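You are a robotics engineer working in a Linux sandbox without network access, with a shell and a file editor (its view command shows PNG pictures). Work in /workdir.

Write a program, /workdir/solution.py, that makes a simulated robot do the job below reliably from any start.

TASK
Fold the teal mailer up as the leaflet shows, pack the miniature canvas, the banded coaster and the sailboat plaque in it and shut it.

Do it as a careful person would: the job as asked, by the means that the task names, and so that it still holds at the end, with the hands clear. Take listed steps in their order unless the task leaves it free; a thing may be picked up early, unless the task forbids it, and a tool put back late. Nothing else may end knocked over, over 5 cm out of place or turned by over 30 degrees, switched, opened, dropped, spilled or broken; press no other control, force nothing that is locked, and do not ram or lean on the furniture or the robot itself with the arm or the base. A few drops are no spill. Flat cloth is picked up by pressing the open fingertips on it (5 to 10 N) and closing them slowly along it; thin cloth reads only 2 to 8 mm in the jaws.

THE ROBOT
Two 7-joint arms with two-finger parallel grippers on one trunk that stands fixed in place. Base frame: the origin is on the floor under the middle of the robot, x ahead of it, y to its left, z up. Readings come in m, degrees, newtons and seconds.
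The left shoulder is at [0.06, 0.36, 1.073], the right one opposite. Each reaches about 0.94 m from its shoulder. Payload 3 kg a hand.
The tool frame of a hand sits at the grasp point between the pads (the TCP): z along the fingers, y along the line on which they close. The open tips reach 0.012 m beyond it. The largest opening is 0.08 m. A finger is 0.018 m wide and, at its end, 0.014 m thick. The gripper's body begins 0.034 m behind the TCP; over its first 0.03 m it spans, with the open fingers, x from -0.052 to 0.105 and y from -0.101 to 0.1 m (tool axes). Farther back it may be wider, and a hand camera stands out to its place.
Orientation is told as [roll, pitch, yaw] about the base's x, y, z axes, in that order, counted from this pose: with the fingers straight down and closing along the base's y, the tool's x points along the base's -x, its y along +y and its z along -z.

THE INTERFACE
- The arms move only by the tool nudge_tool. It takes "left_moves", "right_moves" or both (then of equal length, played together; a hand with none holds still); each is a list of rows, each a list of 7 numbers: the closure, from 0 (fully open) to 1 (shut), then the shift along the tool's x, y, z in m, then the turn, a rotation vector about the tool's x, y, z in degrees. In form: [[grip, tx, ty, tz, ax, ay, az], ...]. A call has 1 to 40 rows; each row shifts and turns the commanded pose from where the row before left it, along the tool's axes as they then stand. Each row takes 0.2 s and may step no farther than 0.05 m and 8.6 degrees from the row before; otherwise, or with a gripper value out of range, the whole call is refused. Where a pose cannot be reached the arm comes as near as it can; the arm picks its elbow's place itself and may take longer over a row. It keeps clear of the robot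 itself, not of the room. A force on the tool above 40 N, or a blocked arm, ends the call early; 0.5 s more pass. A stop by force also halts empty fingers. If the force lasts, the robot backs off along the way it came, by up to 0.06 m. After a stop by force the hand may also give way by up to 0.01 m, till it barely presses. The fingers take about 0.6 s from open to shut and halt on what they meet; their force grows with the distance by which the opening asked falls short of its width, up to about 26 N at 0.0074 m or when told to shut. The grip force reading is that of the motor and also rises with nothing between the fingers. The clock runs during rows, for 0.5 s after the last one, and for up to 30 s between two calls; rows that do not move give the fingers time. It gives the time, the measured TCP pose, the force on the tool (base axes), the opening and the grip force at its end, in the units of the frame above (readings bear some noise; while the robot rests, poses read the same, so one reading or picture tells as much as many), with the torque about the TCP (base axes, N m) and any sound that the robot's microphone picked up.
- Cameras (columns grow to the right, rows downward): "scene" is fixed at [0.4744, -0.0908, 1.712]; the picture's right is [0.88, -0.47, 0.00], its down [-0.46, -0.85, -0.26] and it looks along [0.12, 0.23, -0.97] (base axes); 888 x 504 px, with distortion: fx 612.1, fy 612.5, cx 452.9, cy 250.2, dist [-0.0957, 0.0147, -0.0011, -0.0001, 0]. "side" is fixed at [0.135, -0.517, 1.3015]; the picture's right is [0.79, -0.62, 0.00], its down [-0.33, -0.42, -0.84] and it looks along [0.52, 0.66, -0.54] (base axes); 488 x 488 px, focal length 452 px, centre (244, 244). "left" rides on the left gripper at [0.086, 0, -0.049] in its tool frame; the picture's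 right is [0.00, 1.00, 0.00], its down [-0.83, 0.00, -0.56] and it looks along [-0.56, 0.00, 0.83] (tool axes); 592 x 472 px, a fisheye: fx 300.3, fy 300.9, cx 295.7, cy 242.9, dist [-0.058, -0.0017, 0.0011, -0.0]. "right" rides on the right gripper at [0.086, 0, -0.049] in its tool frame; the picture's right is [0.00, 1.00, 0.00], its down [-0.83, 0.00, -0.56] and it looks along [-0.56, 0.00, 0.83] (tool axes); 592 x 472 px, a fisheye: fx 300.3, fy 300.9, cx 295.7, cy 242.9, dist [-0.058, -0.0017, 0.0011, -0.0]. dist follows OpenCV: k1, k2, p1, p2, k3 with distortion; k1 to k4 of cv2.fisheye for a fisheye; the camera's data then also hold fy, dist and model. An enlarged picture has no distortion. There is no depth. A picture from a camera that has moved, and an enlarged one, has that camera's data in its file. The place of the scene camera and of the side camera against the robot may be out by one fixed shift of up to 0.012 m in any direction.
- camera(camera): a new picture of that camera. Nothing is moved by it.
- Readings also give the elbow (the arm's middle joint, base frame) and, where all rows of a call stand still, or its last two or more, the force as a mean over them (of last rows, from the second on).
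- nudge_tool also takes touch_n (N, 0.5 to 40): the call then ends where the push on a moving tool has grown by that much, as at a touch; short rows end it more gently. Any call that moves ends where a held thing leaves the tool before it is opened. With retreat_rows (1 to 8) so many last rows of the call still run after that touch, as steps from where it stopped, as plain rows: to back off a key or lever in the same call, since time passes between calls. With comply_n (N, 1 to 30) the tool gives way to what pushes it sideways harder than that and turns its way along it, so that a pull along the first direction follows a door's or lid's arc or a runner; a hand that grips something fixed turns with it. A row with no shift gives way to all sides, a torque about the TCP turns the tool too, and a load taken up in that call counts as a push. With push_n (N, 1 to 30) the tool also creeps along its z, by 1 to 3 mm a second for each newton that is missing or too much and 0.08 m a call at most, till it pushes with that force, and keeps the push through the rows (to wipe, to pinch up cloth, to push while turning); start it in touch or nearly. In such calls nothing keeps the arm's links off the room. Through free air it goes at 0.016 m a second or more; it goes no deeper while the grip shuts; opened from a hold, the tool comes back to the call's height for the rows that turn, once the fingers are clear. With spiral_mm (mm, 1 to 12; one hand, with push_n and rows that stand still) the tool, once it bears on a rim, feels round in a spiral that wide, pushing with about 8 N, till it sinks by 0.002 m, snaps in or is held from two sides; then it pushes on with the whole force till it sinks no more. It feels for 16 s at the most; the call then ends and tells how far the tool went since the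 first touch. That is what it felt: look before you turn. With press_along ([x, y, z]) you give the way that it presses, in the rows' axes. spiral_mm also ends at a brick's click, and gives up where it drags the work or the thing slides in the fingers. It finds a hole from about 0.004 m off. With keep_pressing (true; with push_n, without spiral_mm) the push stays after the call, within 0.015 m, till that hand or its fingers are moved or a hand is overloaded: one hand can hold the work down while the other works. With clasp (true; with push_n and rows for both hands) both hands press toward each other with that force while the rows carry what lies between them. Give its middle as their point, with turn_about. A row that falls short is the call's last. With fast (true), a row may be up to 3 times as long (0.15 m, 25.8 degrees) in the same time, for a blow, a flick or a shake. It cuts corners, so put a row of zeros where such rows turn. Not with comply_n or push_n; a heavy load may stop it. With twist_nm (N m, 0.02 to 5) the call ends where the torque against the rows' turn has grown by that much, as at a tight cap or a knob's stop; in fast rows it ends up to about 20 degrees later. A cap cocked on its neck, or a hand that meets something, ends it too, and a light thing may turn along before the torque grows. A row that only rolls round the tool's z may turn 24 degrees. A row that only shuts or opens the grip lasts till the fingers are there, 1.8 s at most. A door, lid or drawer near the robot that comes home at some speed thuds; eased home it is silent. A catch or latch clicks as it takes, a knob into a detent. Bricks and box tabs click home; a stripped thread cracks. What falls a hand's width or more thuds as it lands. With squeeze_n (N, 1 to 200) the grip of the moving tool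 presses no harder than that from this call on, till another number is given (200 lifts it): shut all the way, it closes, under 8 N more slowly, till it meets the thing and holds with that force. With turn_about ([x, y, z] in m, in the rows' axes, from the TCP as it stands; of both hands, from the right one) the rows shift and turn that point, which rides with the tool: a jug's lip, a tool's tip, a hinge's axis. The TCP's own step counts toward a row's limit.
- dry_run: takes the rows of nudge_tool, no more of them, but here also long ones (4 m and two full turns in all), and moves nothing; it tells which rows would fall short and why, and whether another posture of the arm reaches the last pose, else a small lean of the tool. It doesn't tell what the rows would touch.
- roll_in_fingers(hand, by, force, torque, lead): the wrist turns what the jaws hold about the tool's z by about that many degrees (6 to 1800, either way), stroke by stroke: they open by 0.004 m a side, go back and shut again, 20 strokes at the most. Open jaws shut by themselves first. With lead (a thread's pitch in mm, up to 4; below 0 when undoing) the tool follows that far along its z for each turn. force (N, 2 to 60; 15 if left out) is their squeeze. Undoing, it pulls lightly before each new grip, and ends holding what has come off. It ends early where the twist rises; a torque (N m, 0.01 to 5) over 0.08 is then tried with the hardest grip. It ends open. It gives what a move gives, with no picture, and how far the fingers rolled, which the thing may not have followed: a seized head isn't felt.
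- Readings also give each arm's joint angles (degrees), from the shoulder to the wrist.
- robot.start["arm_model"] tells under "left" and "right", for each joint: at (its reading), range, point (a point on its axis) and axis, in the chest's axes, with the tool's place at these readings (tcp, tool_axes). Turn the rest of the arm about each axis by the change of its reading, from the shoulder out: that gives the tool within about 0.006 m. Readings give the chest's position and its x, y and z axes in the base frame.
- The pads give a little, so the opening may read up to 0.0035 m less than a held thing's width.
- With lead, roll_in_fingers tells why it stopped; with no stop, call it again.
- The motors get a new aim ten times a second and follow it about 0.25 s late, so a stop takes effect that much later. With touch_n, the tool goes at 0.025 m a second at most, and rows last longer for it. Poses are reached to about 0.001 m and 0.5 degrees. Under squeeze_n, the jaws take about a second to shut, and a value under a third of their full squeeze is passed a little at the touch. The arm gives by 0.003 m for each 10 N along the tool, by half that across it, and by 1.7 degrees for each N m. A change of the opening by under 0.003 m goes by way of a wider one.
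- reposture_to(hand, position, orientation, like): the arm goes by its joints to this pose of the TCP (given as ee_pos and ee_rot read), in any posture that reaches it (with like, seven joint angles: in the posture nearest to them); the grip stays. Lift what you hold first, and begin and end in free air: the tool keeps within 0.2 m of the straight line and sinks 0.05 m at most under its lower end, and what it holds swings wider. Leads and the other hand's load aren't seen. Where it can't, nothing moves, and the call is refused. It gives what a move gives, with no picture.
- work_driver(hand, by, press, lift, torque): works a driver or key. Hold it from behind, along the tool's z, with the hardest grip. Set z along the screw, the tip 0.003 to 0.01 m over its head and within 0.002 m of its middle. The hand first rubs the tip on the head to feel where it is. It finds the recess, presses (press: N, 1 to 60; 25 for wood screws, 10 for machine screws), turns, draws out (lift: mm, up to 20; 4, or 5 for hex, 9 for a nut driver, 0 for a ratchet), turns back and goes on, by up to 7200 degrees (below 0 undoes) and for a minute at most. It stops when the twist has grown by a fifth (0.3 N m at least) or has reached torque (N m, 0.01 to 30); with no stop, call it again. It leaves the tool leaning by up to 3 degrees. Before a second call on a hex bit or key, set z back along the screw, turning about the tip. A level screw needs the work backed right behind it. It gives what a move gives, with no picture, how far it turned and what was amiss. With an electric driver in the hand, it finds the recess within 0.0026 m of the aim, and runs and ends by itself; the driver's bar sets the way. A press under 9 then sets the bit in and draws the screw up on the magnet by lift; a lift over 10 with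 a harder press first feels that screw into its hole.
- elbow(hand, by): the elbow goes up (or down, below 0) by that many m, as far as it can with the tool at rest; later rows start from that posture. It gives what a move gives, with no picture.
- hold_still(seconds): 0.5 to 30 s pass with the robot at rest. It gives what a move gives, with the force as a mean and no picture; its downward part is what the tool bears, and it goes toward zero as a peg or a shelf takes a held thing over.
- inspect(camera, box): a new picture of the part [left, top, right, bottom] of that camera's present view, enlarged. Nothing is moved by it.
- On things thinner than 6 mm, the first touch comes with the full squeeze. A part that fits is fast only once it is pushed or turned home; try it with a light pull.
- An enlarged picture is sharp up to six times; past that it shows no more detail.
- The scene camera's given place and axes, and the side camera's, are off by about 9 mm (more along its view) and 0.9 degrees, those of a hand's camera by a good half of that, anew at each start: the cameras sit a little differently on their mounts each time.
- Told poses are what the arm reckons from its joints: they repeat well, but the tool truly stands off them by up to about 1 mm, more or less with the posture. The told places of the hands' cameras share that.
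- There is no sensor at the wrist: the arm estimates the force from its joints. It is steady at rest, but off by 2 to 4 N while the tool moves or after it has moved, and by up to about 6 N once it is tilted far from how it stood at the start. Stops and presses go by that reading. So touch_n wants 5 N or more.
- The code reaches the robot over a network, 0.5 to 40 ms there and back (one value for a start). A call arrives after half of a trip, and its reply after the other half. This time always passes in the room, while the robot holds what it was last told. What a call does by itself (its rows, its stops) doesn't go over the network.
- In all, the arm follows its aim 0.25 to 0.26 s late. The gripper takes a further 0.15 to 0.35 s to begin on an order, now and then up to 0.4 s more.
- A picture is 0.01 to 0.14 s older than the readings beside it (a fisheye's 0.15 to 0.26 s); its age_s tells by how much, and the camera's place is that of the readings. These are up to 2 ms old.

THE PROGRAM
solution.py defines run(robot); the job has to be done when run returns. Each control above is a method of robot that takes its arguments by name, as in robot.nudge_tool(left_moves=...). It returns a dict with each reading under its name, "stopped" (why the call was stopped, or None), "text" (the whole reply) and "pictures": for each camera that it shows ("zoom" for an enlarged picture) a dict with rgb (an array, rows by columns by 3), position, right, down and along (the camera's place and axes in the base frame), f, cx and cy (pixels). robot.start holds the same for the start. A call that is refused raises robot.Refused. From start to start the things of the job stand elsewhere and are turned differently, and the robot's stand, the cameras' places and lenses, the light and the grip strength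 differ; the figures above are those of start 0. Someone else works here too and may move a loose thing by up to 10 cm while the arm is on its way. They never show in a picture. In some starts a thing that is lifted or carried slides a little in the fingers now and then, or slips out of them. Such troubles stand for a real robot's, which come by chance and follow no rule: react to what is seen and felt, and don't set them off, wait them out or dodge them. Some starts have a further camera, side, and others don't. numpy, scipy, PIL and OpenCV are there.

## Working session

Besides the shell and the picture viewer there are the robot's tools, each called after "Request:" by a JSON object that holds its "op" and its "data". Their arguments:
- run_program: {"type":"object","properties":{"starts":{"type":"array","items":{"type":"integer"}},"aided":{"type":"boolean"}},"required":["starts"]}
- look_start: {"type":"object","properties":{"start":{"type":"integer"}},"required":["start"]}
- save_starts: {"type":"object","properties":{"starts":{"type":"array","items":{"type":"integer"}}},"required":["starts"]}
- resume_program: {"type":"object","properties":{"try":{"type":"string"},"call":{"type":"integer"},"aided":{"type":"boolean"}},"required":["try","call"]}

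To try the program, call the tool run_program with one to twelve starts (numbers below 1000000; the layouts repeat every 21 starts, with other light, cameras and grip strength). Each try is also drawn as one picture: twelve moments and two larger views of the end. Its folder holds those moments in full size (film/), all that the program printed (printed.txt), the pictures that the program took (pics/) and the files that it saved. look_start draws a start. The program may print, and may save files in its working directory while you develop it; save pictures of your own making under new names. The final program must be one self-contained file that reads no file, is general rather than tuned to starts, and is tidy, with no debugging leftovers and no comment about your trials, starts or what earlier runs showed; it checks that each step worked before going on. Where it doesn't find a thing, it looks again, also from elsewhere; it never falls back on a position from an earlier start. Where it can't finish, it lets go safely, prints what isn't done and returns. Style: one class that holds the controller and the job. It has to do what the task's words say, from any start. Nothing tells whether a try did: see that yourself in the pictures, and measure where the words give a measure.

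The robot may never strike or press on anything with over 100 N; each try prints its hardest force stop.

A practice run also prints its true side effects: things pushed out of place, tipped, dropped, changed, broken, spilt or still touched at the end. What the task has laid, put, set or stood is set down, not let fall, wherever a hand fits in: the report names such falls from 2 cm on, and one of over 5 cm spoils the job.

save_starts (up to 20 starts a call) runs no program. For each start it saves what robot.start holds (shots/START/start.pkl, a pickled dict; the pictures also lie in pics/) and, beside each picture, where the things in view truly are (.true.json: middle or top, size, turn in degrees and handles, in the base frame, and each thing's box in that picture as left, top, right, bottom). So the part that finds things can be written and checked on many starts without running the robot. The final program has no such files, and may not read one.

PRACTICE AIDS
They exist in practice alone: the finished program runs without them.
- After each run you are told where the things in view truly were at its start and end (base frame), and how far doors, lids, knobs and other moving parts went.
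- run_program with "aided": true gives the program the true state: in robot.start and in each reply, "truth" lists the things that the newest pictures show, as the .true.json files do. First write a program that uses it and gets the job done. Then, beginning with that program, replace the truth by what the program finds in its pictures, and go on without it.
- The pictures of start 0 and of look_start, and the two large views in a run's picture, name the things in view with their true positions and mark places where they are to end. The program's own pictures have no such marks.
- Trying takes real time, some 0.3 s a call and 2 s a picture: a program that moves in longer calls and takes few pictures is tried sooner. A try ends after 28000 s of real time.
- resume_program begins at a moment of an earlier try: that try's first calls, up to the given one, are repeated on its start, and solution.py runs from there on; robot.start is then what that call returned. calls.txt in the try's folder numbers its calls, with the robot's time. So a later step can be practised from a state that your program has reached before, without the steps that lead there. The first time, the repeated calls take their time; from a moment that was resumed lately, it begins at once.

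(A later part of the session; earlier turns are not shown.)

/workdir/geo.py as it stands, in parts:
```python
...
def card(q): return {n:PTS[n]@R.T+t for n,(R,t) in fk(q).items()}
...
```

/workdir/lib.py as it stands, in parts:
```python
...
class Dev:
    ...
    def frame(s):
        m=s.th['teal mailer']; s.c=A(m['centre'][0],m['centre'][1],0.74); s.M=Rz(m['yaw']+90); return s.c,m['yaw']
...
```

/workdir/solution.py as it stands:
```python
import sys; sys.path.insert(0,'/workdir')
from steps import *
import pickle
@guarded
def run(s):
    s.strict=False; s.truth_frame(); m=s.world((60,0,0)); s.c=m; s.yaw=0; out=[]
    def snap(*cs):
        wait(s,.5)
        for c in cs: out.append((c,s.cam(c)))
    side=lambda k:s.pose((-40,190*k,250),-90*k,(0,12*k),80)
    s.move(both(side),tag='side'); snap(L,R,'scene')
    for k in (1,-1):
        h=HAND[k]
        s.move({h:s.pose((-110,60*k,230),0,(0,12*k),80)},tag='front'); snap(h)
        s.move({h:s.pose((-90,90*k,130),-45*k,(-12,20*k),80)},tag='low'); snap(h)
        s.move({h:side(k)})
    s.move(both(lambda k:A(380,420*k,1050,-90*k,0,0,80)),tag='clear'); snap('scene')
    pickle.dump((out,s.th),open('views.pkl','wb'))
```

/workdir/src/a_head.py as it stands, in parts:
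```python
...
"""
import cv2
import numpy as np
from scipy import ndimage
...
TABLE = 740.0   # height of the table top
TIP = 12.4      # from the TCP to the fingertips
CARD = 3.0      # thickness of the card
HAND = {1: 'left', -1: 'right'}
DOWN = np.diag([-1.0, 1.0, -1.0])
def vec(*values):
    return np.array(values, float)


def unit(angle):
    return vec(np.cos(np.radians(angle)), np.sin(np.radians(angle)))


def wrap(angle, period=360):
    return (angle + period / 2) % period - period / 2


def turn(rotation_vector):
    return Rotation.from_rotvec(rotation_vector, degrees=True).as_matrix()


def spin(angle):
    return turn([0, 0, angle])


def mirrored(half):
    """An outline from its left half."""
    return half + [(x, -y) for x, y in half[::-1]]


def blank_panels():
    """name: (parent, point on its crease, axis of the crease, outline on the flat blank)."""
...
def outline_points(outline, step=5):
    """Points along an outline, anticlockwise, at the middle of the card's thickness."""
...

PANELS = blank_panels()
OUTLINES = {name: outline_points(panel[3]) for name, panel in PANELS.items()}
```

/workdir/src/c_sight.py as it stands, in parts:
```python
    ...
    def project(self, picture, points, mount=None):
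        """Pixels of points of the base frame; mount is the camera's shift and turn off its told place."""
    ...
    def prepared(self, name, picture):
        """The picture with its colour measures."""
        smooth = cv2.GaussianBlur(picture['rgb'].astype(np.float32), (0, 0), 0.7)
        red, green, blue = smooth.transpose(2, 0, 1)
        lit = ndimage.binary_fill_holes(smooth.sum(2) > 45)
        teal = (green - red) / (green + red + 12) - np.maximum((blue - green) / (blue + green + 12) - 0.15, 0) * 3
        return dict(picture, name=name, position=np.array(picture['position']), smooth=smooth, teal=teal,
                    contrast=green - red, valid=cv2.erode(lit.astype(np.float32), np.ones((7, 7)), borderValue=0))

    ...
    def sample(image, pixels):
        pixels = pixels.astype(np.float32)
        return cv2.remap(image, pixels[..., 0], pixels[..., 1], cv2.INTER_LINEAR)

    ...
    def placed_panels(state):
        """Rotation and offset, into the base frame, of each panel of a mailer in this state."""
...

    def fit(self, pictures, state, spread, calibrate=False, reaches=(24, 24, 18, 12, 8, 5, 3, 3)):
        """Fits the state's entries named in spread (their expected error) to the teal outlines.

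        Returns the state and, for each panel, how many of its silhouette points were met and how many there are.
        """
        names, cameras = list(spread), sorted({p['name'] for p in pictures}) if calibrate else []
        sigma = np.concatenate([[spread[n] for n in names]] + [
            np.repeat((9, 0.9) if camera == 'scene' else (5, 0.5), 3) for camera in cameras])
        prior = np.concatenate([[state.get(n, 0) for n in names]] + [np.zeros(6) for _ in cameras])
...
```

```bash
cd /workdir; cat > src/b_motion.py <<'E'
class MailerJob:
    """The controller (motion, sight, planning) and the job. A step that fails raises RuntimeError."""

    def __init__(self, robot):
        self.robot = robot
        self.now = robot.start
        self.gap = {k: 80.0 for k in HAND}
        self.mounts = {name: np.zeros(6) for name in ('left', 'right', 'scene')}
        self.state = {'x': 0.0, 'y': 0.0, 'yaw': 0.0}   # the mailer's place, and each crease's angle
        self.things = {}                                # name: [x, y, yaw] on the table
        self.edges = []                                 # the table's edges: (inward normal, offset)
        self.room = None                                # map of the distance to the nearest fixed obstacle

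    # ------------------------------------------------------------------ poses

    @staticmethod
    def axes(pose):
        return turn([-pose[5], pose[4], 0]) @ spin(pose[3]) @ DOWN

    @staticmethod
    def posed(position, axes, yaw_near, gap):
        """The pose with these tool axes, its yaw unwrapped to near yaw_near."""
        up = -axes[:, 2]
        level = np.hypot(*up[:2])
        lean = up[:2] / max(level, 1e-9) * np.degrees(np.arctan2(level, up[2]))
        upright = turn([-lean[1], lean[0], 0]).T @ axes @ DOWN
        yaw = np.degrees(np.arctan2(upright[1, 0], upright[0, 0]))
        return vec(*position, yaw_near + wrap(yaw - yaw_near), *lean, gap)

    @staticmethod
    def raised(pose, height):
        return pose + vec(0, 0, height, 0, 0, 0, 0)

    @staticmethod
    def opened(pose, gap):
        return vec(*pose[:6], gap)

    @staticmethod
    def bearing(k, place):
        return np.degrees(np.arctan2(place[1] - SHOULDER[k][1], place[0] - SHOULDER[k][0]))

    def reading(self, k, name):
        return np.array(self.now[f'{HAND[k]}_{name}'])

    def where(self, k):
        position = self.reading(k, 'ee_pos') * 1000
        axes = Rotation.from_euler('xyz', self.reading(k, 'ee_rot'), degrees=True).as_matrix() @ DOWN
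        return self.posed(position, axes, self.bearing(k, position) + k * self.reading(k, 'joint angles')[6], self.gap[k])

    def world(self, point):
        return vec(self.state['x'], self.state['y'], TABLE) + spin(self.state['yaw']) @ vec(*point)

    def local(self, point):
        return spin(-self.state['yaw']) @ (vec(*point) - vec(self.state['x'], self.state['y'], TABLE))

    def pose(self, at, yaw, lean=(0, 0), gap=0, point=(0, 0, TIP)):
        """The pose that puts this point of the tool at a point of the mailer's frame."""
        pose = vec(0, 0, 0, yaw + self.state['yaw'], *(spin(self.state['yaw'])[:2, :2] @ lean), gap)
        pose[:3] = self.world(at) - self.axes(pose) @ point
        return pose

    def turned(self, pose, about, by):
        """The pose carried round a point of the mailer's frame by a rotation vector of that frame."""
        rotation, centre = turn(spin(self.state['yaw']) @ by), self.world(about)
        return self.posed(centre + rotation @ (pose[:3] - centre), rotation @ self.axes(pose), pose[3], pose[6])

    # ------------------------------------------------------------------ motion

    def rows(self, ways, speed, rate):
        """nudge_tool rows through the hands' waypoints, and the number of the waypoint that each heads for."""
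        rows, heading = {k: [] for k in ways}, []
        last = {k: self.where(k) for k in ways}
        for i in range(max(map(len, ways.values()))):
            goal = {k: way[min(i, len(way) - 1)] for k, way in ways.items()}
            seconds = max(max(np.linalg.norm((goal[k] - last[k])[:3]) / speed,
                              np.linalg.norm((goal[k] - last[k])[3:6]) / rate) for k in ways)
            count = max(1, int(seconds / ROW + 0.999))
            for k in ways:
                poses = np.linspace(last[k], goal[k], count + 1)
                for a, b in zip(poses, poses[1:]):
                    axes = self.axes(a)
                    row = (np.clip(1 - goal[k][6] / 80, 0, 1), *(axes.T @ (b - a)[:3] / 1000),
                           *Rotation.from_matrix(axes.T @ self.axes(b)).as_rotvec(degrees=True))
                    rows[k].append([float(value) for value in row])
            heading += [i] * count
            last = goal
        return rows, heading

    def move(self, ways, speed=180, rate=40, carrying=False, **options):
        """Moves hands, {k: pose or list of poses}, in step with each other. Returns whether a touch stopped them."""
        ways = {k: list(way) if np.ndim(way) == 2 else [way] for k, way in ways.items()}
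        rows, heading = self.rows(ways, speed, rate)
        for first in range(0, len(heading), 40):
            self.now = self.robot.nudge_tool(**{f'{HAND[k]}_moves': rows[k][first:first + 40] for k in ways}, **options)
            stop = self.now['stopped'] or ''
            row = re.search(r'row (\d+)', self.now['text']) if stop else None
            reached = heading[min(first + (int(row[1]) if row else 40), len(heading)) - 1]
            for k, way in ways.items():
                self.gap[k] = way[min(reached, len(way) - 1)][6]
            if 'left the tool' in stop and not carrying:
                rest = {k: way[min(reached, len(way) - 1):] for k, way in ways.items()}
                return self.move(rest, speed, rate, **options)
            if 'as much as was asked' in stop:
                return True
            if stop or 'out of reach' in self.now['text']:
                raise RuntimeError(stop or 'a pose was out of reach')
        return False

    def stay(self, k, seconds, gap=None, **options):
        pose = self.opened(self.where(k), self.gap[k] if gap is None else gap)
        self.move({k: [pose] * round(seconds / ROW)}, **options)

    def wait(self, seconds):
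        self.now = self.robot.hold_still(seconds=seconds)

    def downward(self, k):
        return [float(value) for value in self.axes(self.where(k)).T @ vec(0, 0, -1)]

    def press(self, k, pose, force):
        """Sets the fingertips down at pose and leaves them pressing."""
        self.move({k: self.raised(pose, 5)}, 60)
        self.move({k: self.raised(pose, -5)}, 5, touch_n=6)
        self.stay(k, 1.2, push_n=force, keep_pressing=True, press_along=self.downward(k))

    def lift(self, k, height):
        pose = self.where(k)
        self.move({k: [self.raised(pose, 8), self.raised(pose, height)]})

    def pinch(self, k, way):
        """Follows way with open fingers, shuts them at its end and checks that they hold card."""
        self.move({k: way})
        self.move({k: self.opened(way[-1], 0)})
        if not 1.2 < self.reading(k, 'opening') * 1000 < 6:
            raise RuntimeError('the fingers did not get hold of the card')

E
python3 - <<'E'
s=open('/workdir/src/a_head.py').read()
s=s.replace("import cv2\n","import re\n\nimport cv2\n").replace("HAND = {1","ROW = 0.2       # seconds that a row of nudge_tool takes\nREACH = 760     # from a shoulder to a hand that points down, seen from above\nCELL = 2.5      # of the table's maps, which begin at MAP_CORNER\nMAP_CORNER, MAP_CELLS = (150, -550), (360, 480)\nHAND = {1").replace("DOWN = ","SHOULDER = {1: (60, 360), -1: (60, -360)}\nTHINGS = {'coaster': (54, 54, 16), 'plaque': (64, 30, 18), 'canvas': (76, 52, 17)}   # in the order of packing\nDOWN = ")
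s=s.replace("PANELS = blank_panels()",'''def painted(name, scale):
    """The top face of a thing, at scale pixels to the mm, with x along the rows and y up the columns."""
    wood, white, yellow = (170, 150, 120), (215, 215, 230), (215, 180, 70)
    length, width = {'coaster': (46, 46), 'plaque': (72, 38), 'canvas': (76, 52)}[name]
    image = np.full((width * 4, length * 4, 3), wood, np.uint8)

    def pixels(points):
        return np.round((np.array(points) + (length / 2, width / 2)) * 4 - 0.5).astype(np.int32)

    def shape(colour, *corners):
        cv2.fillPoly(image, [pixels(corners)], colour)

    def disc(colour, centre, radius):
        shape(colour, *[centre + radius * unit(angle) for angle in range(0, 360, 10)])

    if name == 'coaster':
        blue = (55, 55, 180)
        for colour, radius in ((blue, 27), (white, 22.5), (blue, 17), (yellow, 12.5), (blue, 6.5)):
            disc(colour, (0, 0), radius)
    elif name == 'plaque':
        shape((175, 45, 55), (-32, -15), (32, -15), (32, 15), (-32, 15))
        shape(white, (0, 13), (0, -3.5), (-12, -3.5))
        shape(yellow, (1, 10.5), (1, -3.5), (11, -3.5))
        shape(white, (-13.5, -5), (13.5, -5), (9, -11), (-9, -11))
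    else:
        image[:] = np.linspace((225, 255, 235), (220, 170, 100), width * 4)[:, None]
        shape((55, 80, 180), (-38, -26), (38, -26), (38, -2), (-38, -2))
        shape((65, 65, 90), (-38, -5), (0, -5), (0, 0), (-38, 0))
        disc((205, 70, 55), (15.5, 10.5), 9.3)
    size = round(length * scale), round(width * scale)
    return cv2.GaussianBlur(cv2.resize(image.astype(np.float32), size, interpolation=cv2.INTER_AREA), (0, 0), 0.7)


PANELS = blank_panels()''')
s+='''
'''
open('/workdir/src/a_head.py','w').write(s)
E
cat > src/d_table.py <<'E'
    # ------------------------------------------------------------------ the table

    def snap(self, *cameras):
        self.wait(0.5)
        return [self.prepared(name, self.robot.camera(camera=name)['pictures'][name]) for name in cameras]

    def top_view(self, picture, layer, centre, size, step, height, yaw=0):
        """A layer of the picture laid on the level plane at this height; rows run along y, columns along x."""
        x, y = np.meshgrid(*[(np.arange(n) - (n - 1) / 2) * step for n in size])
        points = np.c_[x.ravel(), y.ravel(), np.zeros(x.size)] @ spin(yaw).T + vec(*centre[:2], TABLE + height)
        return self.sample(picture[layer], self.project(picture, points).reshape(*x.shape, 2))

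    def table_map(self, picture, layer):
        centre = vec(*MAP_CORNER) + (vec(*MAP_CELLS) - 1) / 2 * CELL
        return self.top_view(picture, layer, centre, MAP_CELLS, CELL, 0)

    @staticmethod
    def cells(points):
        return (np.asarray(points)[..., :2] - MAP_CORNER) / CELL

    def footprint(self, state):
        """The mailer seen from above, as a mask on the table's map."""
        mask = np.zeros(MAP_CELLS[::-1], np.uint8)
        for name, (rotation, offset) in self.placed_panels(state).items():
            if name:
                cv2.fillPoly(mask, [np.round(self.cells(OUTLINES[name] @ rotation.T + offset)).astype(np.int32)], 1)
        return mask

    def find_blank(self, pictures):
        """The flat blank's rough place, and how well it matches there (0 to 1)."""
        seen = sum(self.table_map(p, 'valid') for p in pictures)
        teal = sum(self.table_map(p, 'valid') * (self.table_map(p, 'teal') > 0.2) for p in pictures)
        teal = cv2.resize(np.minimum(2 * teal / np.maximum(seen, 1), 1), None, fx=0.5, fy=0.5, interpolation=cv2.INTER_AREA)
        teal = np.pad(teal, 62)
        best = []
        for yaw in range(-180, 180, 3):
            middle = dict(x=MAP_CORNER[0] + 124.5 * CELL, y=MAP_CORNER[1] + 124.5 * CELL, yaw=yaw)
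            shape = cv2.resize(self.footprint(middle)[:250, :250].astype(np.float32), (125, 125), interpolation=cv2.INTER_AREA)
            kernel = 2 * shape - cv2.dilate(shape, np.ones((13, 13)))
            _, score, _, cell = cv2.minMaxLoc(cv2.matchTemplate(teal, kernel, cv2.TM_CCORR) / shape.sum())
            best.append((score, *(MAP_CORNER + (vec(*cell) * 2 + 0.5) * CELL), yaw))
        score, x, y, yaw = max(best)
        return dict(x=x, y=y, yaw=yaw), score

    def find_thing(self, name, pictures, near=None, radius=130, height=0):
        """Place [x, y, yaw] of a thing that stands at this height, by its top face; None if it is not seen."""
        height += THINGS[name][2]
        centre, radius = ((600, 0), 450) if near is None else (near, radius)

        def search(picture, centre, radius, step, yaws):
            template, found = painted(name, 1 / step), []
            size = np.array(template.shape[1::-1]) + 2 * round(radius / step)
            for yaw in yaws if name != 'coaster' else [0]:
                view = self.top_view(picture, 'smooth', centre, size, step, height, yaw)
                scores = cv2.matchTemplate(view + 1e-3, template, cv2.TM_CCOEFF_NORMED)
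                _, score, _, cell = cv2.minMaxLoc(scores * (scores < 0.999))
                offset = (vec(*cell) - (len(scores) - 1) / 2) * step
                found.append((score, *(centre[:2] + spin(yaw)[:2, :2] @ offset), yaw))
            return max(found)

        found = []
        for picture in pictures:
            _, x, y, yaw = search(picture, vec(*centre), radius, 3, range(0, 360, 10))
            _, x, y, yaw = search(picture, vec(x, y), 6, 1, yaw + np.arange(-9, 10, 3))
            found.append(search(picture, vec(x, y), 1.5, 0.5, yaw + np.arange(-2, 2.1)))
        score, *place = max(found)
        return vec(*place) if score > 0.7 else None

    def map_table(self, pictures):
        """Finds the table's edges and what stands on it, from the colour of the wood round the blank."""
        blank = self.footprint(self.state)
        apart = ndimage.distance_transform_edt(1 - blank) * CELL
        votes, voters = 0, 0
        for picture in pictures:
            colour, valid = self.table_map(picture, 'smooth') + 1, self.table_map(picture, 'clear') > 0.9
            ring = valid & (apart > 8) & (apart < 60) & (colour[..., 0] > 1.1 * colour[..., 2])
            if ring.sum() > 300:
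                ratio = np.log(colour / np.median(colour[ring], 0))
                wood = ((abs(ratio[..., 0] - ratio[..., 2]) < 0.2) & (abs(ratio[..., 0] - ratio[..., 1]) < 0.08)
                        & (abs(ratio[..., 1]) < 0.5))
                votes, voters = votes + (wood & valid), voters + valid
        if not np.any(votes):
            raise RuntimeError('the table was not seen')
        wood = ndimage.binary_opening(votes > 0.55 * voters, np.ones((5, 5)))
        labels, _ = ndimage.label(wood | (apart < 8))
        wood &= labels == labels[blank > 0][0]
        rim = np.argwhere(wood & ~ndimage.binary_erosion(wood))[:, ::-1] * CELL + MAP_CORNER

        def edge(angle):
            depth = rim @ unit(angle)
            offset = np.median(depth[depth < np.percentile(depth, 1) + 6])
            return (abs(depth - offset) < 3).sum(), unit(angle), offset

        angle = max(np.arange(-45, 45, 0.5), key=lambda a: sum(edge(a + turned)[0] for turned in (-90, 0, 90)))
        edges = [edge(angle + turned) for turned in (-90, 0, 90)]
        self.edges = [(normal, offset) for count, normal, offset in edges if count * CELL > 120]
        places = np.stack(np.meshgrid(*map(np.arange, MAP_CELLS)), -1) * CELL + MAP_CORNER
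        free = (votes > 0.25 * voters) | (apart < 12) | (self.support(places) < 12)
        for name, place in self.things.items():
            free |= self.thing_distance(name, place, places) < 22
        blocked = ndimage.binary_opening(~free, np.ones((5, 5))) | (places[..., 0] < 185)
        self.room = (ndimage.distance_transform_edt(~blocked) * CELL).astype(np.float32)

    def support(self, points):
        """How far points lie inside the table's edges."""
        return np.min([points[..., :2] @ normal - offset for normal, offset in self.edges], 0)

    @staticmethod
    def thing_distance(name, place, points):
        inside = abs((points[..., :2] - place[:2]) @ spin(place[2])[:2, :2]) - vec(*THINGS[name][:2]) / 2
        return np.linalg.norm(np.maximum(inside, 0), axis=-1)

E
python3 - <<'E'
s=open('/workdir/src/c_sight.py').read()
s=s.replace('''        return dict(picture, name=name, position=np.array(picture['position']), smooth=smooth, teal=teal,
                    contrast=green - red, valid=cv2.erode(lit.astype(np.float32), np.ones((7, 7)), borderValue=0))''','''        valid = cv2.erode(lit.astype(np.float32), np.ones((7, 7)), borderValue=0)
        clear = valid.copy()
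        if name != 'scene':
            clear[int(picture['cy'] + 0.25 * picture['f']):] = 0   # the hand's own fingers
        return dict(picture, name=name, position=np.array(picture['position']), smooth=smooth, teal=teal,
                    contrast=green - red, valid=valid, clear=clear)''')
open('/workdir/src/c_sight.py','w').write(s)
E
cat > build.py <<'E'
import glob
def source(): return ''.join(open(f).read() for f in sorted(glob.glob('/workdir/src/*.py')))
if __name__=='__main__': open('/workdir/solution.py','w').write(source())
E
cat > t.py <<'E'
import pickle,time,sys,build,types
exec(build.source()); ims=[]; np.set_printoptions(precision=1,suppress=True)
for n in (11,5,16,19):
    out,th=pickle.load(open(f'runs/093_start{n}/views.pkl','rb')); s=MailerJob(types.SimpleNamespace(start={}))
    P=[s.prepared(c,p) for c,p in out]; t=time.time(); st,sc=s.find_blank(P[:3]); print(n,st,round(sc,2),round(time.time()-t,1))
    s.state,sc=s.fit(P,st,dict(x=15,y=15,yaw=5),True); t=time.time()
    for nme in THINGS:
        s.things[nme]=p=s.find_thing(nme,[P[1],P[-1]]); tr=[v for k,v in th.items() if k.endswith(nme)][0]; print(nme,p-vec(tr['centre'][0]*1000,tr['centre'][1]*1000,tr['yaw']%360),end=' ')
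    print(round(time.time()-t,1)); s.map_table([P[i] for i in (0,1,3,5,7)]); print(s.edges)
    im=s.table_map(P[-1],'smooth').astype(np.uint8).copy(); im[s.room==0]//=np.array([1,4,4],np.uint8)
    pl=np.stack(np.meshgrid(*map(np.arange,MAP_CELLS)),-1)*CELL+MAP_CORNER; im[abs(s.support(pl))<1.5]=(0,255,0); ims.append(im.transpose(1,0,2)[::-1,::-1])
cv2.imwrite('v/a.png',np.vstack([np.hstack(ims[:2]),np.hstack(ims[2:])])[...,::-1])
E
python3 t.py
```

```text
11 {'x': np.float64(391.25), 'y': np.float64(141.25), 'yaw': -3} 0.89 0.3
coaster [  0.  -1. -84.] plaque [-1.  -1.5  0. ] canvas [ 0.3 -1.2 -1. ] 2.8
[(array([1., 0.]), np.float64(280.0)), (array([0., 1.]), np.float64(-219.99999999999997))]
5 {'x': np.float64(671.25), 'y': np.float64(46.25), 'yaw': -63} 0.94 0.2
coaster [  -1.     0.5 -299. ] plaque [0.3 0.4 0. ] canvas [ 0.8 -0.9 -1. ] 2.9
[(array([ 0.7, -0.7]), np.float64(281.0749455216527)), (array([0.7, 0.7]), np.float64(182.079996155536))]
16 {'x': np.float64(501.25), 'y': np.float64(121.25), 'yaw': 132} 0.92 0.2
coaster [  1.  -1. -90.] plaque [ 1.5 -0.6  0. ] canvas [ 3.5 -0.5  0. ] 2.9
[(array([ 0., -1.]), np.float64(-647.5)), (array([1., 0.]), np.float64(330.0)), (array([0., 1.]), np.float64(-169.99999999999994))]
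19 {'x': np.float64(596.25), 'y': np.float64(126.25), 'yaw': -24} 0.92 0.2
coaster [   0.5   -1.  -281. ] plaque [ 0.  -1.9 -1. ] canvas [-0.4 -0.9  0. ] 3.0
[(array([ 0., -1.]), np.float64(-647.5)), (array([1., 0.]), np.float64(480.0)), (array([0., 1.]), np.float64(-217.49999999999994))]
```

View /workdir/v/a.png

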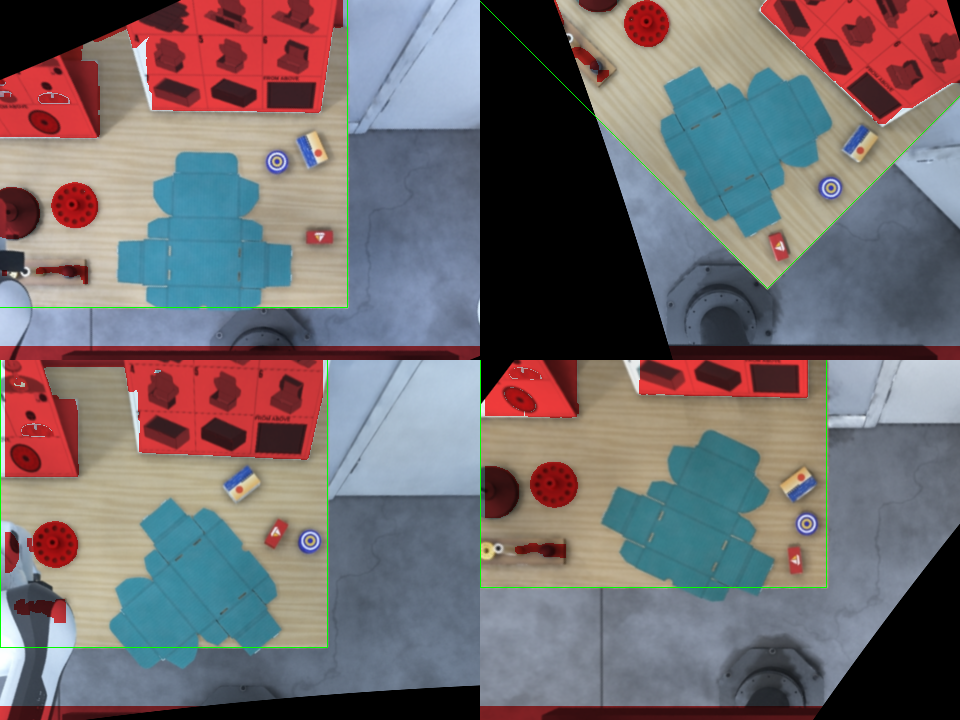

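```bash
cd /workdir; cat > src/e_plan.py <<'E'
    # ------------------------------------------------------------------ planning

    @staticmethod
    def grid():
        return np.stack(np.meshgrid(np.arange(300, 801, 10.0), np.arange(-350, 351, 10.0)), -1)

    @staticmethod
    def spread(points, places, yaw):
        """Points of the mailer's frame for each of the mailer's places."""
        return places[..., None, :2] + np.array(points, float)[:, :2] @ spin(yaw)[:2, :2].T

    def room_at(self, points):
        return ndimage.map_coordinates(self.room, np.moveaxis(self.cells(points), -1, 0)[::-1], order=0, mode='nearest')

    def crowding(self, outline, places, yaw, margin=20):
        """Cost of the mailer's places: high where its outline nears a fixture, lower where it nears a thing."""
        points = self.spread(outline, places, yaw)
        cost = 40 * np.maximum(margin - self.room_at(points).min(-1), 0) + 20 * (self.room_at(points) == 0).sum(-1)
        for name, place in self.things.items():
            cost += 4 * np.maximum(margin - self.thing_distance(name, place, points).min(-1), 0)
        return cost

    def overhang(self, points, places, yaw, margin):
        return 40 * np.maximum(margin - self.support(self.spread(points, places, yaw)).min(-1), 0)

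    def stretch(self, k, points):
        """How far points are outside the zone in which hand k works well."""
        distance = np.linalg.norm(points - SHOULDER[k], axis=-1)
        return np.max([0 * distance, distance - REACH, 340 - points[..., 0], -k * points[..., 1] - 260], 0)

    def best_place(self, cost, ideal, yaw=0):
        places = self.grid()
        x, y = places.reshape(-1, 2)[np.argmin(cost(places) + np.linalg.norm(places - ideal[:2], axis=-1))]
        return vec(x, y, yaw)

    def plan_places(self):
        """Where the mailer is to lie: over the edge for the front wall, then for the back wall, then for the rest."""
        holds = mirrored([(-60, 95), (-55, 190), (55, 190)])
        self.bench = self.best_place(
            lambda p: self.crowding(WALLED, p, 0) + self.overhang(holds, p, 0, 12)
            + 40 * np.maximum(10 - self.room_at(self.spread(mirrored([(-30, 280), (30, 280)]), p, 0)).min(-1), 0),
            vec(490, 90))
        self.pinned = self.best_place(
            lambda p: self.crowding(FLAT, p, 0, 30) + self.overhang(mirrored([(70, 70), (196, 110)]), p, 0, 12)
            + 40 * self.stretch(1, p + (240, 150)), vec(450, self.bench[1]))
        options = []
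        for normal, offset in self.edges:
            yaw = np.degrees(np.arctan2(normal[1], normal[0]))
            if abs(yaw) < 60:
                places = normal * (offset + 114.5 - OVERHANG) + np.arange(-900, 900, 10)[:, None] * unit(yaw + 90)
                cost = (self.crowding(FLAT, places, yaw) + self.overhang(mirrored([(0, 100), (140, 100)]), places, yaw, 12)
                        + 40 * self.stretch(1, self.spread([(94, 150)], places, yaw)[:, 0])
                        + 0.5 * np.linalg.norm(places - self.pinned[:2], axis=1)
                        + np.linalg.norm(places - self.place()[:2], axis=1) + 2 * abs(wrap(yaw - self.state['yaw'])))
                options.append((cost.min(), *places[cost.argmin()], yaw))
        if not options:
            raise RuntimeError('no table edge faces the robot')
        self.brink = vec(*min(options)[1:])

    def place(self):
        return vec(self.state['x'], self.state['y'], self.state['yaw'])

    def slide_path(self, goal):
        """The cheapest way for the flat blank from where it lies to goal, as places at most 5 degrees apart."""
        start, places, options = self.place(), self.grid(), []
        short = wrap(goal[2] - start[2])
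        steps = np.linalg.norm(np.mgrid[-2:3, -2:3], axis=0) * 10
        for turning in [short] + [short - 360 * np.sign(short)] * int(abs(short) > 100):
            yaws = start[2] + np.r_[np.zeros(3), np.linspace(0, turning, int(abs(turning) / 5) + 2), np.full(3, turning)]
            totals = [5 * np.linalg.norm(places - start[:2], axis=-1)]
            for yaw in yaws:
                cost = 0.25 * self.crowding(FLAT[::2], places, yaw) + self.overhang([(0, 0), (60, 0)], places, yaw, 60) / 10
                totals.append(ndimage.grey_erosion(totals[-1], structure=-steps**2 / 15, mode='nearest') + cost + 10)
            final = totals[-1] + 5 * np.linalg.norm(places - goal[:2], axis=-1)
            path = [places.reshape(-1, 2)[final.argmin()]]
            for total in totals[-2:0:-1]:
                apart = places - path[-1]
                cost = total + (apart**2).sum(-1) / 15 + 1e9 * (abs(apart).max(-1) > 21)
                path.append(places.reshape(-1, 2)[cost.argmin()])
            path = np.vstack([start[:2], path[::-1], goal[:2]])
            path[1:-1] = ndimage.uniform_filter1d(path, 3, axis=0)[1:-1]
            options.append((final.min(), np.c_[path, np.r_[yaws[0], yaws, yaws[-1]]]))
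        return min(options, key=lambda option: option[0])[1]

    def swept(self, legs):
        """Map of the distance to the ground that the mailer covers on legs, given as (outline, places)."""
        mask = np.zeros(MAP_CELLS[::-1], np.uint8)
        for outline, places in legs:
            for a, b in zip(places, places[1:]):
                for place in np.linspace(a, b, int(np.linalg.norm((b - a) * (1, 1, 4)) / 10) + 2):
                    cv2.fillPoly(mask, [np.round(self.cells(self.spread(outline, place, place[2]))).astype(np.int32)], 1)
        return ndimage.distance_transform_edt(1 - mask) * CELL

    def hand_room(self, places, yaw):
        """The room round the body of a hand that points down."""
        return self.room_at(self.spread(mirrored([(-100, 15), (-20, 100), (20, 100), (50, 20)]), places, yaw)).min(-1)

    def parking(self, name, apart):
        """A free place for a thing off the mailer's way; apart is the map from swept()."""
        places, options = self.grid(), []
        for yaw in range(-90, 90, 15):
            length, width, _ = THINGS[name]
            outline = outline_points(mirrored([(-length / 2, width / 2), (length / 2, width / 2)]), 12)
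            points = self.spread(outline, places, yaw)
            gap = ndimage.map_coordinates(apart, np.moveaxis(self.cells(points), -1, 0)[::-1], order=0, mode='nearest')
            cost = (30 * np.maximum(20 - gap.min(-1), 0) + self.overhang(outline, places, yaw, 12)
                    + 40 * self.stretch(-1, places) + 2 * np.maximum(270 - np.linalg.norm(places - self.bench[:2], axis=-1), 0)
                    + 20 * np.maximum(20 - self.hand_room(places, yaw + GRIP_TURN[name]), 0) + 20 * np.maximum(70 - self.room_at(places), 0)
                    + 0.3 * np.linalg.norm(places - self.things[name][:2], axis=-1) + 0.3 * abs(wrap(yaw + GRIP_TURN[name], 180)))
            for other, place in self.things.items():
                if other != name:
                    cost += 20 * np.maximum(36 - self.thing_distance(other, place, points).min(-1), 0)
                    cost += 1e4 * (np.linalg.norm(places - place[:2], axis=-1) < 50)
            options.append((cost.min(), *places.reshape(-1, 2)[cost.argmin()], yaw))
        return vec(*min(options)[1:])

    def in_the_way(self):
        """The things that the mailer would meet on its way to the bench, and the map of that way."""
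        apart = self.swept([(FLAT, self.slide_path(self.brink)), (FLAT, [self.brink, self.pinned]),
                            (WALLED, [self.pinned, self.bench])])
        covered = np.argwhere(apart == 0)[:, ::-1] * CELL + MAP_CORNER
        return [name for name, place in self.things.items() if self.thing_distance(name, place, covered).min() < 5], apart

    def plan_stroke(self, path):
        """Hand and poses that slide the blank as far along path as one stroke can, pressing on a side wall."""
        options = []
        for k, side, heading in itertools.product(HAND, HAND, range(-450, 451, 180)):
            poses, length = [], 0
            for place in path:
                yaw = place[2] + heading
                spot, *fingers = self.spread([(0, 122 * side), (55, 122 * side), (-55, 122 * side)], place, place[2])
                if (self.stretch(k, spot) > 0 or self.support(np.array(fingers)).min() < 12 or length > STROKE
                        or not -190 < k * (yaw - self.bearing(k, spot)) < 80 or self.hand_room(spot, yaw) < 5):
                    break
                pose = vec(0, 0, 0, yaw, *(10 * unit(yaw)), 80)
                pose[:3] = vec(*spot, TABLE + CARD) - self.axes(pose) @ (-9, 0, TIP)
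                length += np.linalg.norm((pose - poses[-1])[:4]) if poses else 0
                poses.append(pose)
            if len(poses) > 1:
                middle = np.mean(poses, 0)
                comfort = k * (middle[1] - 100) / 300 - abs(k * middle[3] + 50) / 200
                options.append((len(poses) + comfort, k, poses))
        if not options:
            raise RuntimeError('the blank lies out of reach')
        return max(options, key=lambda option: option[0])[1:]

E
python3 - <<'E'
s=open('/workdir/src/a_head.py').read()
s=s.replace("import re\n","import itertools\nimport re\n")
s=s.replace("DOWN = ","GRIP_TURN = {'coaster': 0, 'plaque': 90, 'canvas': 0}   # from a thing's yaw to the hand's\nOVERHANG = 28   # of the front wall over the table's edge, to get a finger under it\nSTROKE = 180    # longest slide under the fingertips, which creep on the card\nDOWN = ")
s=s.rstrip('\n')+'''
# What the mailer covers of the table: as a flat blank, with front and back wall up, and as a tray with its lid upright.
FLAT = outline_points(mirrored([(-114.5, 110), (-98, 143), (-58, 143), (-52, 217), (52, 217), (58, 143), (98, 143),
                                (200, 131), (224, 80), (260, 78), (276, 56)]), 12)
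WALLED = outline_points(mirrored([(-60, 143), (-52, 217), (52, 217), (60, 143)]), 12)
TRAY = outline_points(mirrored([(-60, 96), (50, 96), (55, 131), (75, 131)]), 12)


'''
open('/workdir/src/a_head.py','w').write(s)
E
cat > t2.py <<'E'
import pickle,time,sys,build,types
exec(build.source()); ims=[]; np.set_printoptions(precision=0,suppress=True)
def draw(s,im,path):
    for o,p,c in [(FLAT,p,(255,255,255)) for p in path[::4]]+[(FLAT,s.brink,(255,255,0)),(FLAT,s.pinned,(255,0,255)),(WALLED,s.bench,(0,0,255))]:
        cv2.polylines(im,[np.round(s.cells(s.spread(o,p,p[2]))).astype(np.int32)],True,c,1)
for n in range(21):
    d=pickle.load(open(f'shots/{n}/start.pkl','rb')); s=MailerJob(types.SimpleNamespace(start={}))
    import json; th={}
    for c in ('scene','left','right'):
        t=json.load(open(f'shots/{n}/pics/000_{c}.true.json')); t=t if isinstance(t,list) else t['things']; th.update({x['name']:x for x in t})
    print(n,{k:(np.round(np.array(v.get('centre',[0,0,0])[:2])*1000).astype(int).tolist(),v.get('yaw'),v['size'] if 'leaf' in k and n==0 else '') for k,v in th.items() if k in('mailer leaflet','miniature canvas','sailboat plaque','banded coaster')})
E
python3 t2.py | sed "s/miniature //;s/sailboat //;s/banded //;s/mailer //;s/, ''//g;s/[][(){}',]//g"
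cat >> t.py <<'E'
E
python3 - <<'E'
s=open('/workdir/t.py').read()
s=s.replace("; ims.append(im","""
    t=time.time(); s.plan_places(); path=s.slide_path(s.brink); names,ap=s.in_the_way(); print(s.brink,s.pinned,s.bench,names,round(time.time()-t,1)); k,po=s.plan_stroke(path); print(k,len(po),len(path),po[0],po[-1])
    for nme in names: s.things[nme]=p=s.parking(nme,ap); cv2.polylines(im,[np.round(s.cells(s.spread(mirrored([(-THINGS[nme][0]/2,THINGS[nme][1]/2),(THINGS[nme][0]/2,THINGS[nme][1]/2)]),p,p[2]))).astype(np.int32)],True,(0,0,0),2)
    for o,p,c in [(FLAT,p,(255,255,255)) for p in path[::4]]+[(FLAT,s.brink,(255,255,0)),(FLAT,s.pinned,(255,0,255)),(WALLED,s.bench,(0,0,255))]:
        cv2.polylines(im,[np.round(s.cells(s.spread(o,p,p[2]))).astype(np.int32)],True,c,1)
    ims.append(im""")
open('/workdir/t.py','w').write(s)
E
python3 t.py | grep -v -E "coaster \[|np.float"
```

```text
0 canvas: 781 -110 -43.0 coaster: 530 -142 116.0 plaque: 678 -86 -98.0
1 canvas: 464 -141 70.0 coaster: 562 -166 -116.0 plaque: 626 -84 150.0 leaflet: 818 42 -96.0
2 canvas: 769 -124 -76.0 coaster: 613 -133 173.0 plaque: 525 -132 41.0
3 canvas: 700 -64 99.0 coaster: 594 -56 111.0 plaque: 509 -135 -11.0 leaflet: 889 142 -95.0
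4 canvas: 628 31 78.0 coaster: 694 -65 -171.0 plaque: 433 -156 130.0
5 canvas: 689 -295 144.0 coaster: 580 -223 -61.0 plaque: 435 -96 19.0 leaflet: 944 -266 -133.0
6 canvas: 710 -176 -135.0 coaster: 439 -198 -29.0 plaque: 554 -176 71.0
7 canvas: 493 -161 -142.0 coaster: 552 -61 154.0 plaque: 366 -127 -178.0 leaflet: 842 135 -91.0
8 canvas: 714 -89 -118.0 coaster: 514 -156 57.0 plaque: 439 -141 -77.0
9 canvas: 359 -134 41.0 coaster: 556 -99 23.0 plaque: 490 -120 89.0
10 canvas: 532 -133 -103.0 coaster: 314 1 -166.0 plaque: 402 -101 -28.0
11 canvas: 670 -128 -156.0 coaster: 640 -42 84.0 plaque: 455 -146 91.0
12 canvas: 619 -118 -8.0 coaster: 410 -89 73.0 plaque: 701 -103 106.0
13 canvas: 676 -109 -105.0 coaster: 723 -16 -7.0 plaque: 465 -127 -78.0
14 canvas: 716 -147 81.0 coaster: 659 -45 147.0 plaque: 357 -169 -159.0
15 canvas: 643 -197 -137.0 coaster: 539 -149 45.0 plaque: 460 -86 117.0
16 canvas: 730 46 128.0 coaster: 589 -121 90.0 plaque: 608 -39 149.0
17 canvas: 662 -77 -132.0 coaster: 352 -106 -166.0 plaque: 582 -180 66.0
18 canvas: 639 -168 -139.0 coaster: 552 -208 -58.0 plaque: 426 29 -66.0 leaflet: 906 -198 -135.0
19 canvas: 733 -147 -53.0 coaster: 636 -167 -79.0 plaque: 547 -138 7.0
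20 canvas: 470 -142 -87.0 coaster: 597 -92 160.0 plaque: 362 -129 -160.0 leaflet: 848 95 -95.0
[366.5 140.    0. ] [450. 150.   0.] [470. 120.   0.] [] 0.8
1 10 10 [392.5 265.8 756.8 -91.3  -0.2 -10.   80. ] [366.5 268.7 756.8 -90.    0.  -10.   80. ]
[606.4  86.6 -45. ] [440.  10.   0.] [680.  20.   0.] ['coaster', 'plaque'] 0.8
-1 13 13 [555.3 -18.6 756.8  28.3   8.8   4.7  80. ] [515.4  -4.4 756.8  45.    7.1   7.1  80. ]
[416.5 160.    0. ] [410. 160.   0.] [490.  90.   0.] [] 5.3
1 19 36 [593.6 196.5 756.8  40.1   7.6   6.4  80. ] [525.7  97.  756.8 -27.4   8.9  -4.6  80. ]
[566.5 130.    0. ] [450. 120.   0.] [560. 120.   0.] [] 0.9
1 14 14 [ 649.9  244.8  756.8 -115.    -4.2   -9.1   80. ] [566.5 258.7 756.8 -90.    0.  -10.   80. ]
```

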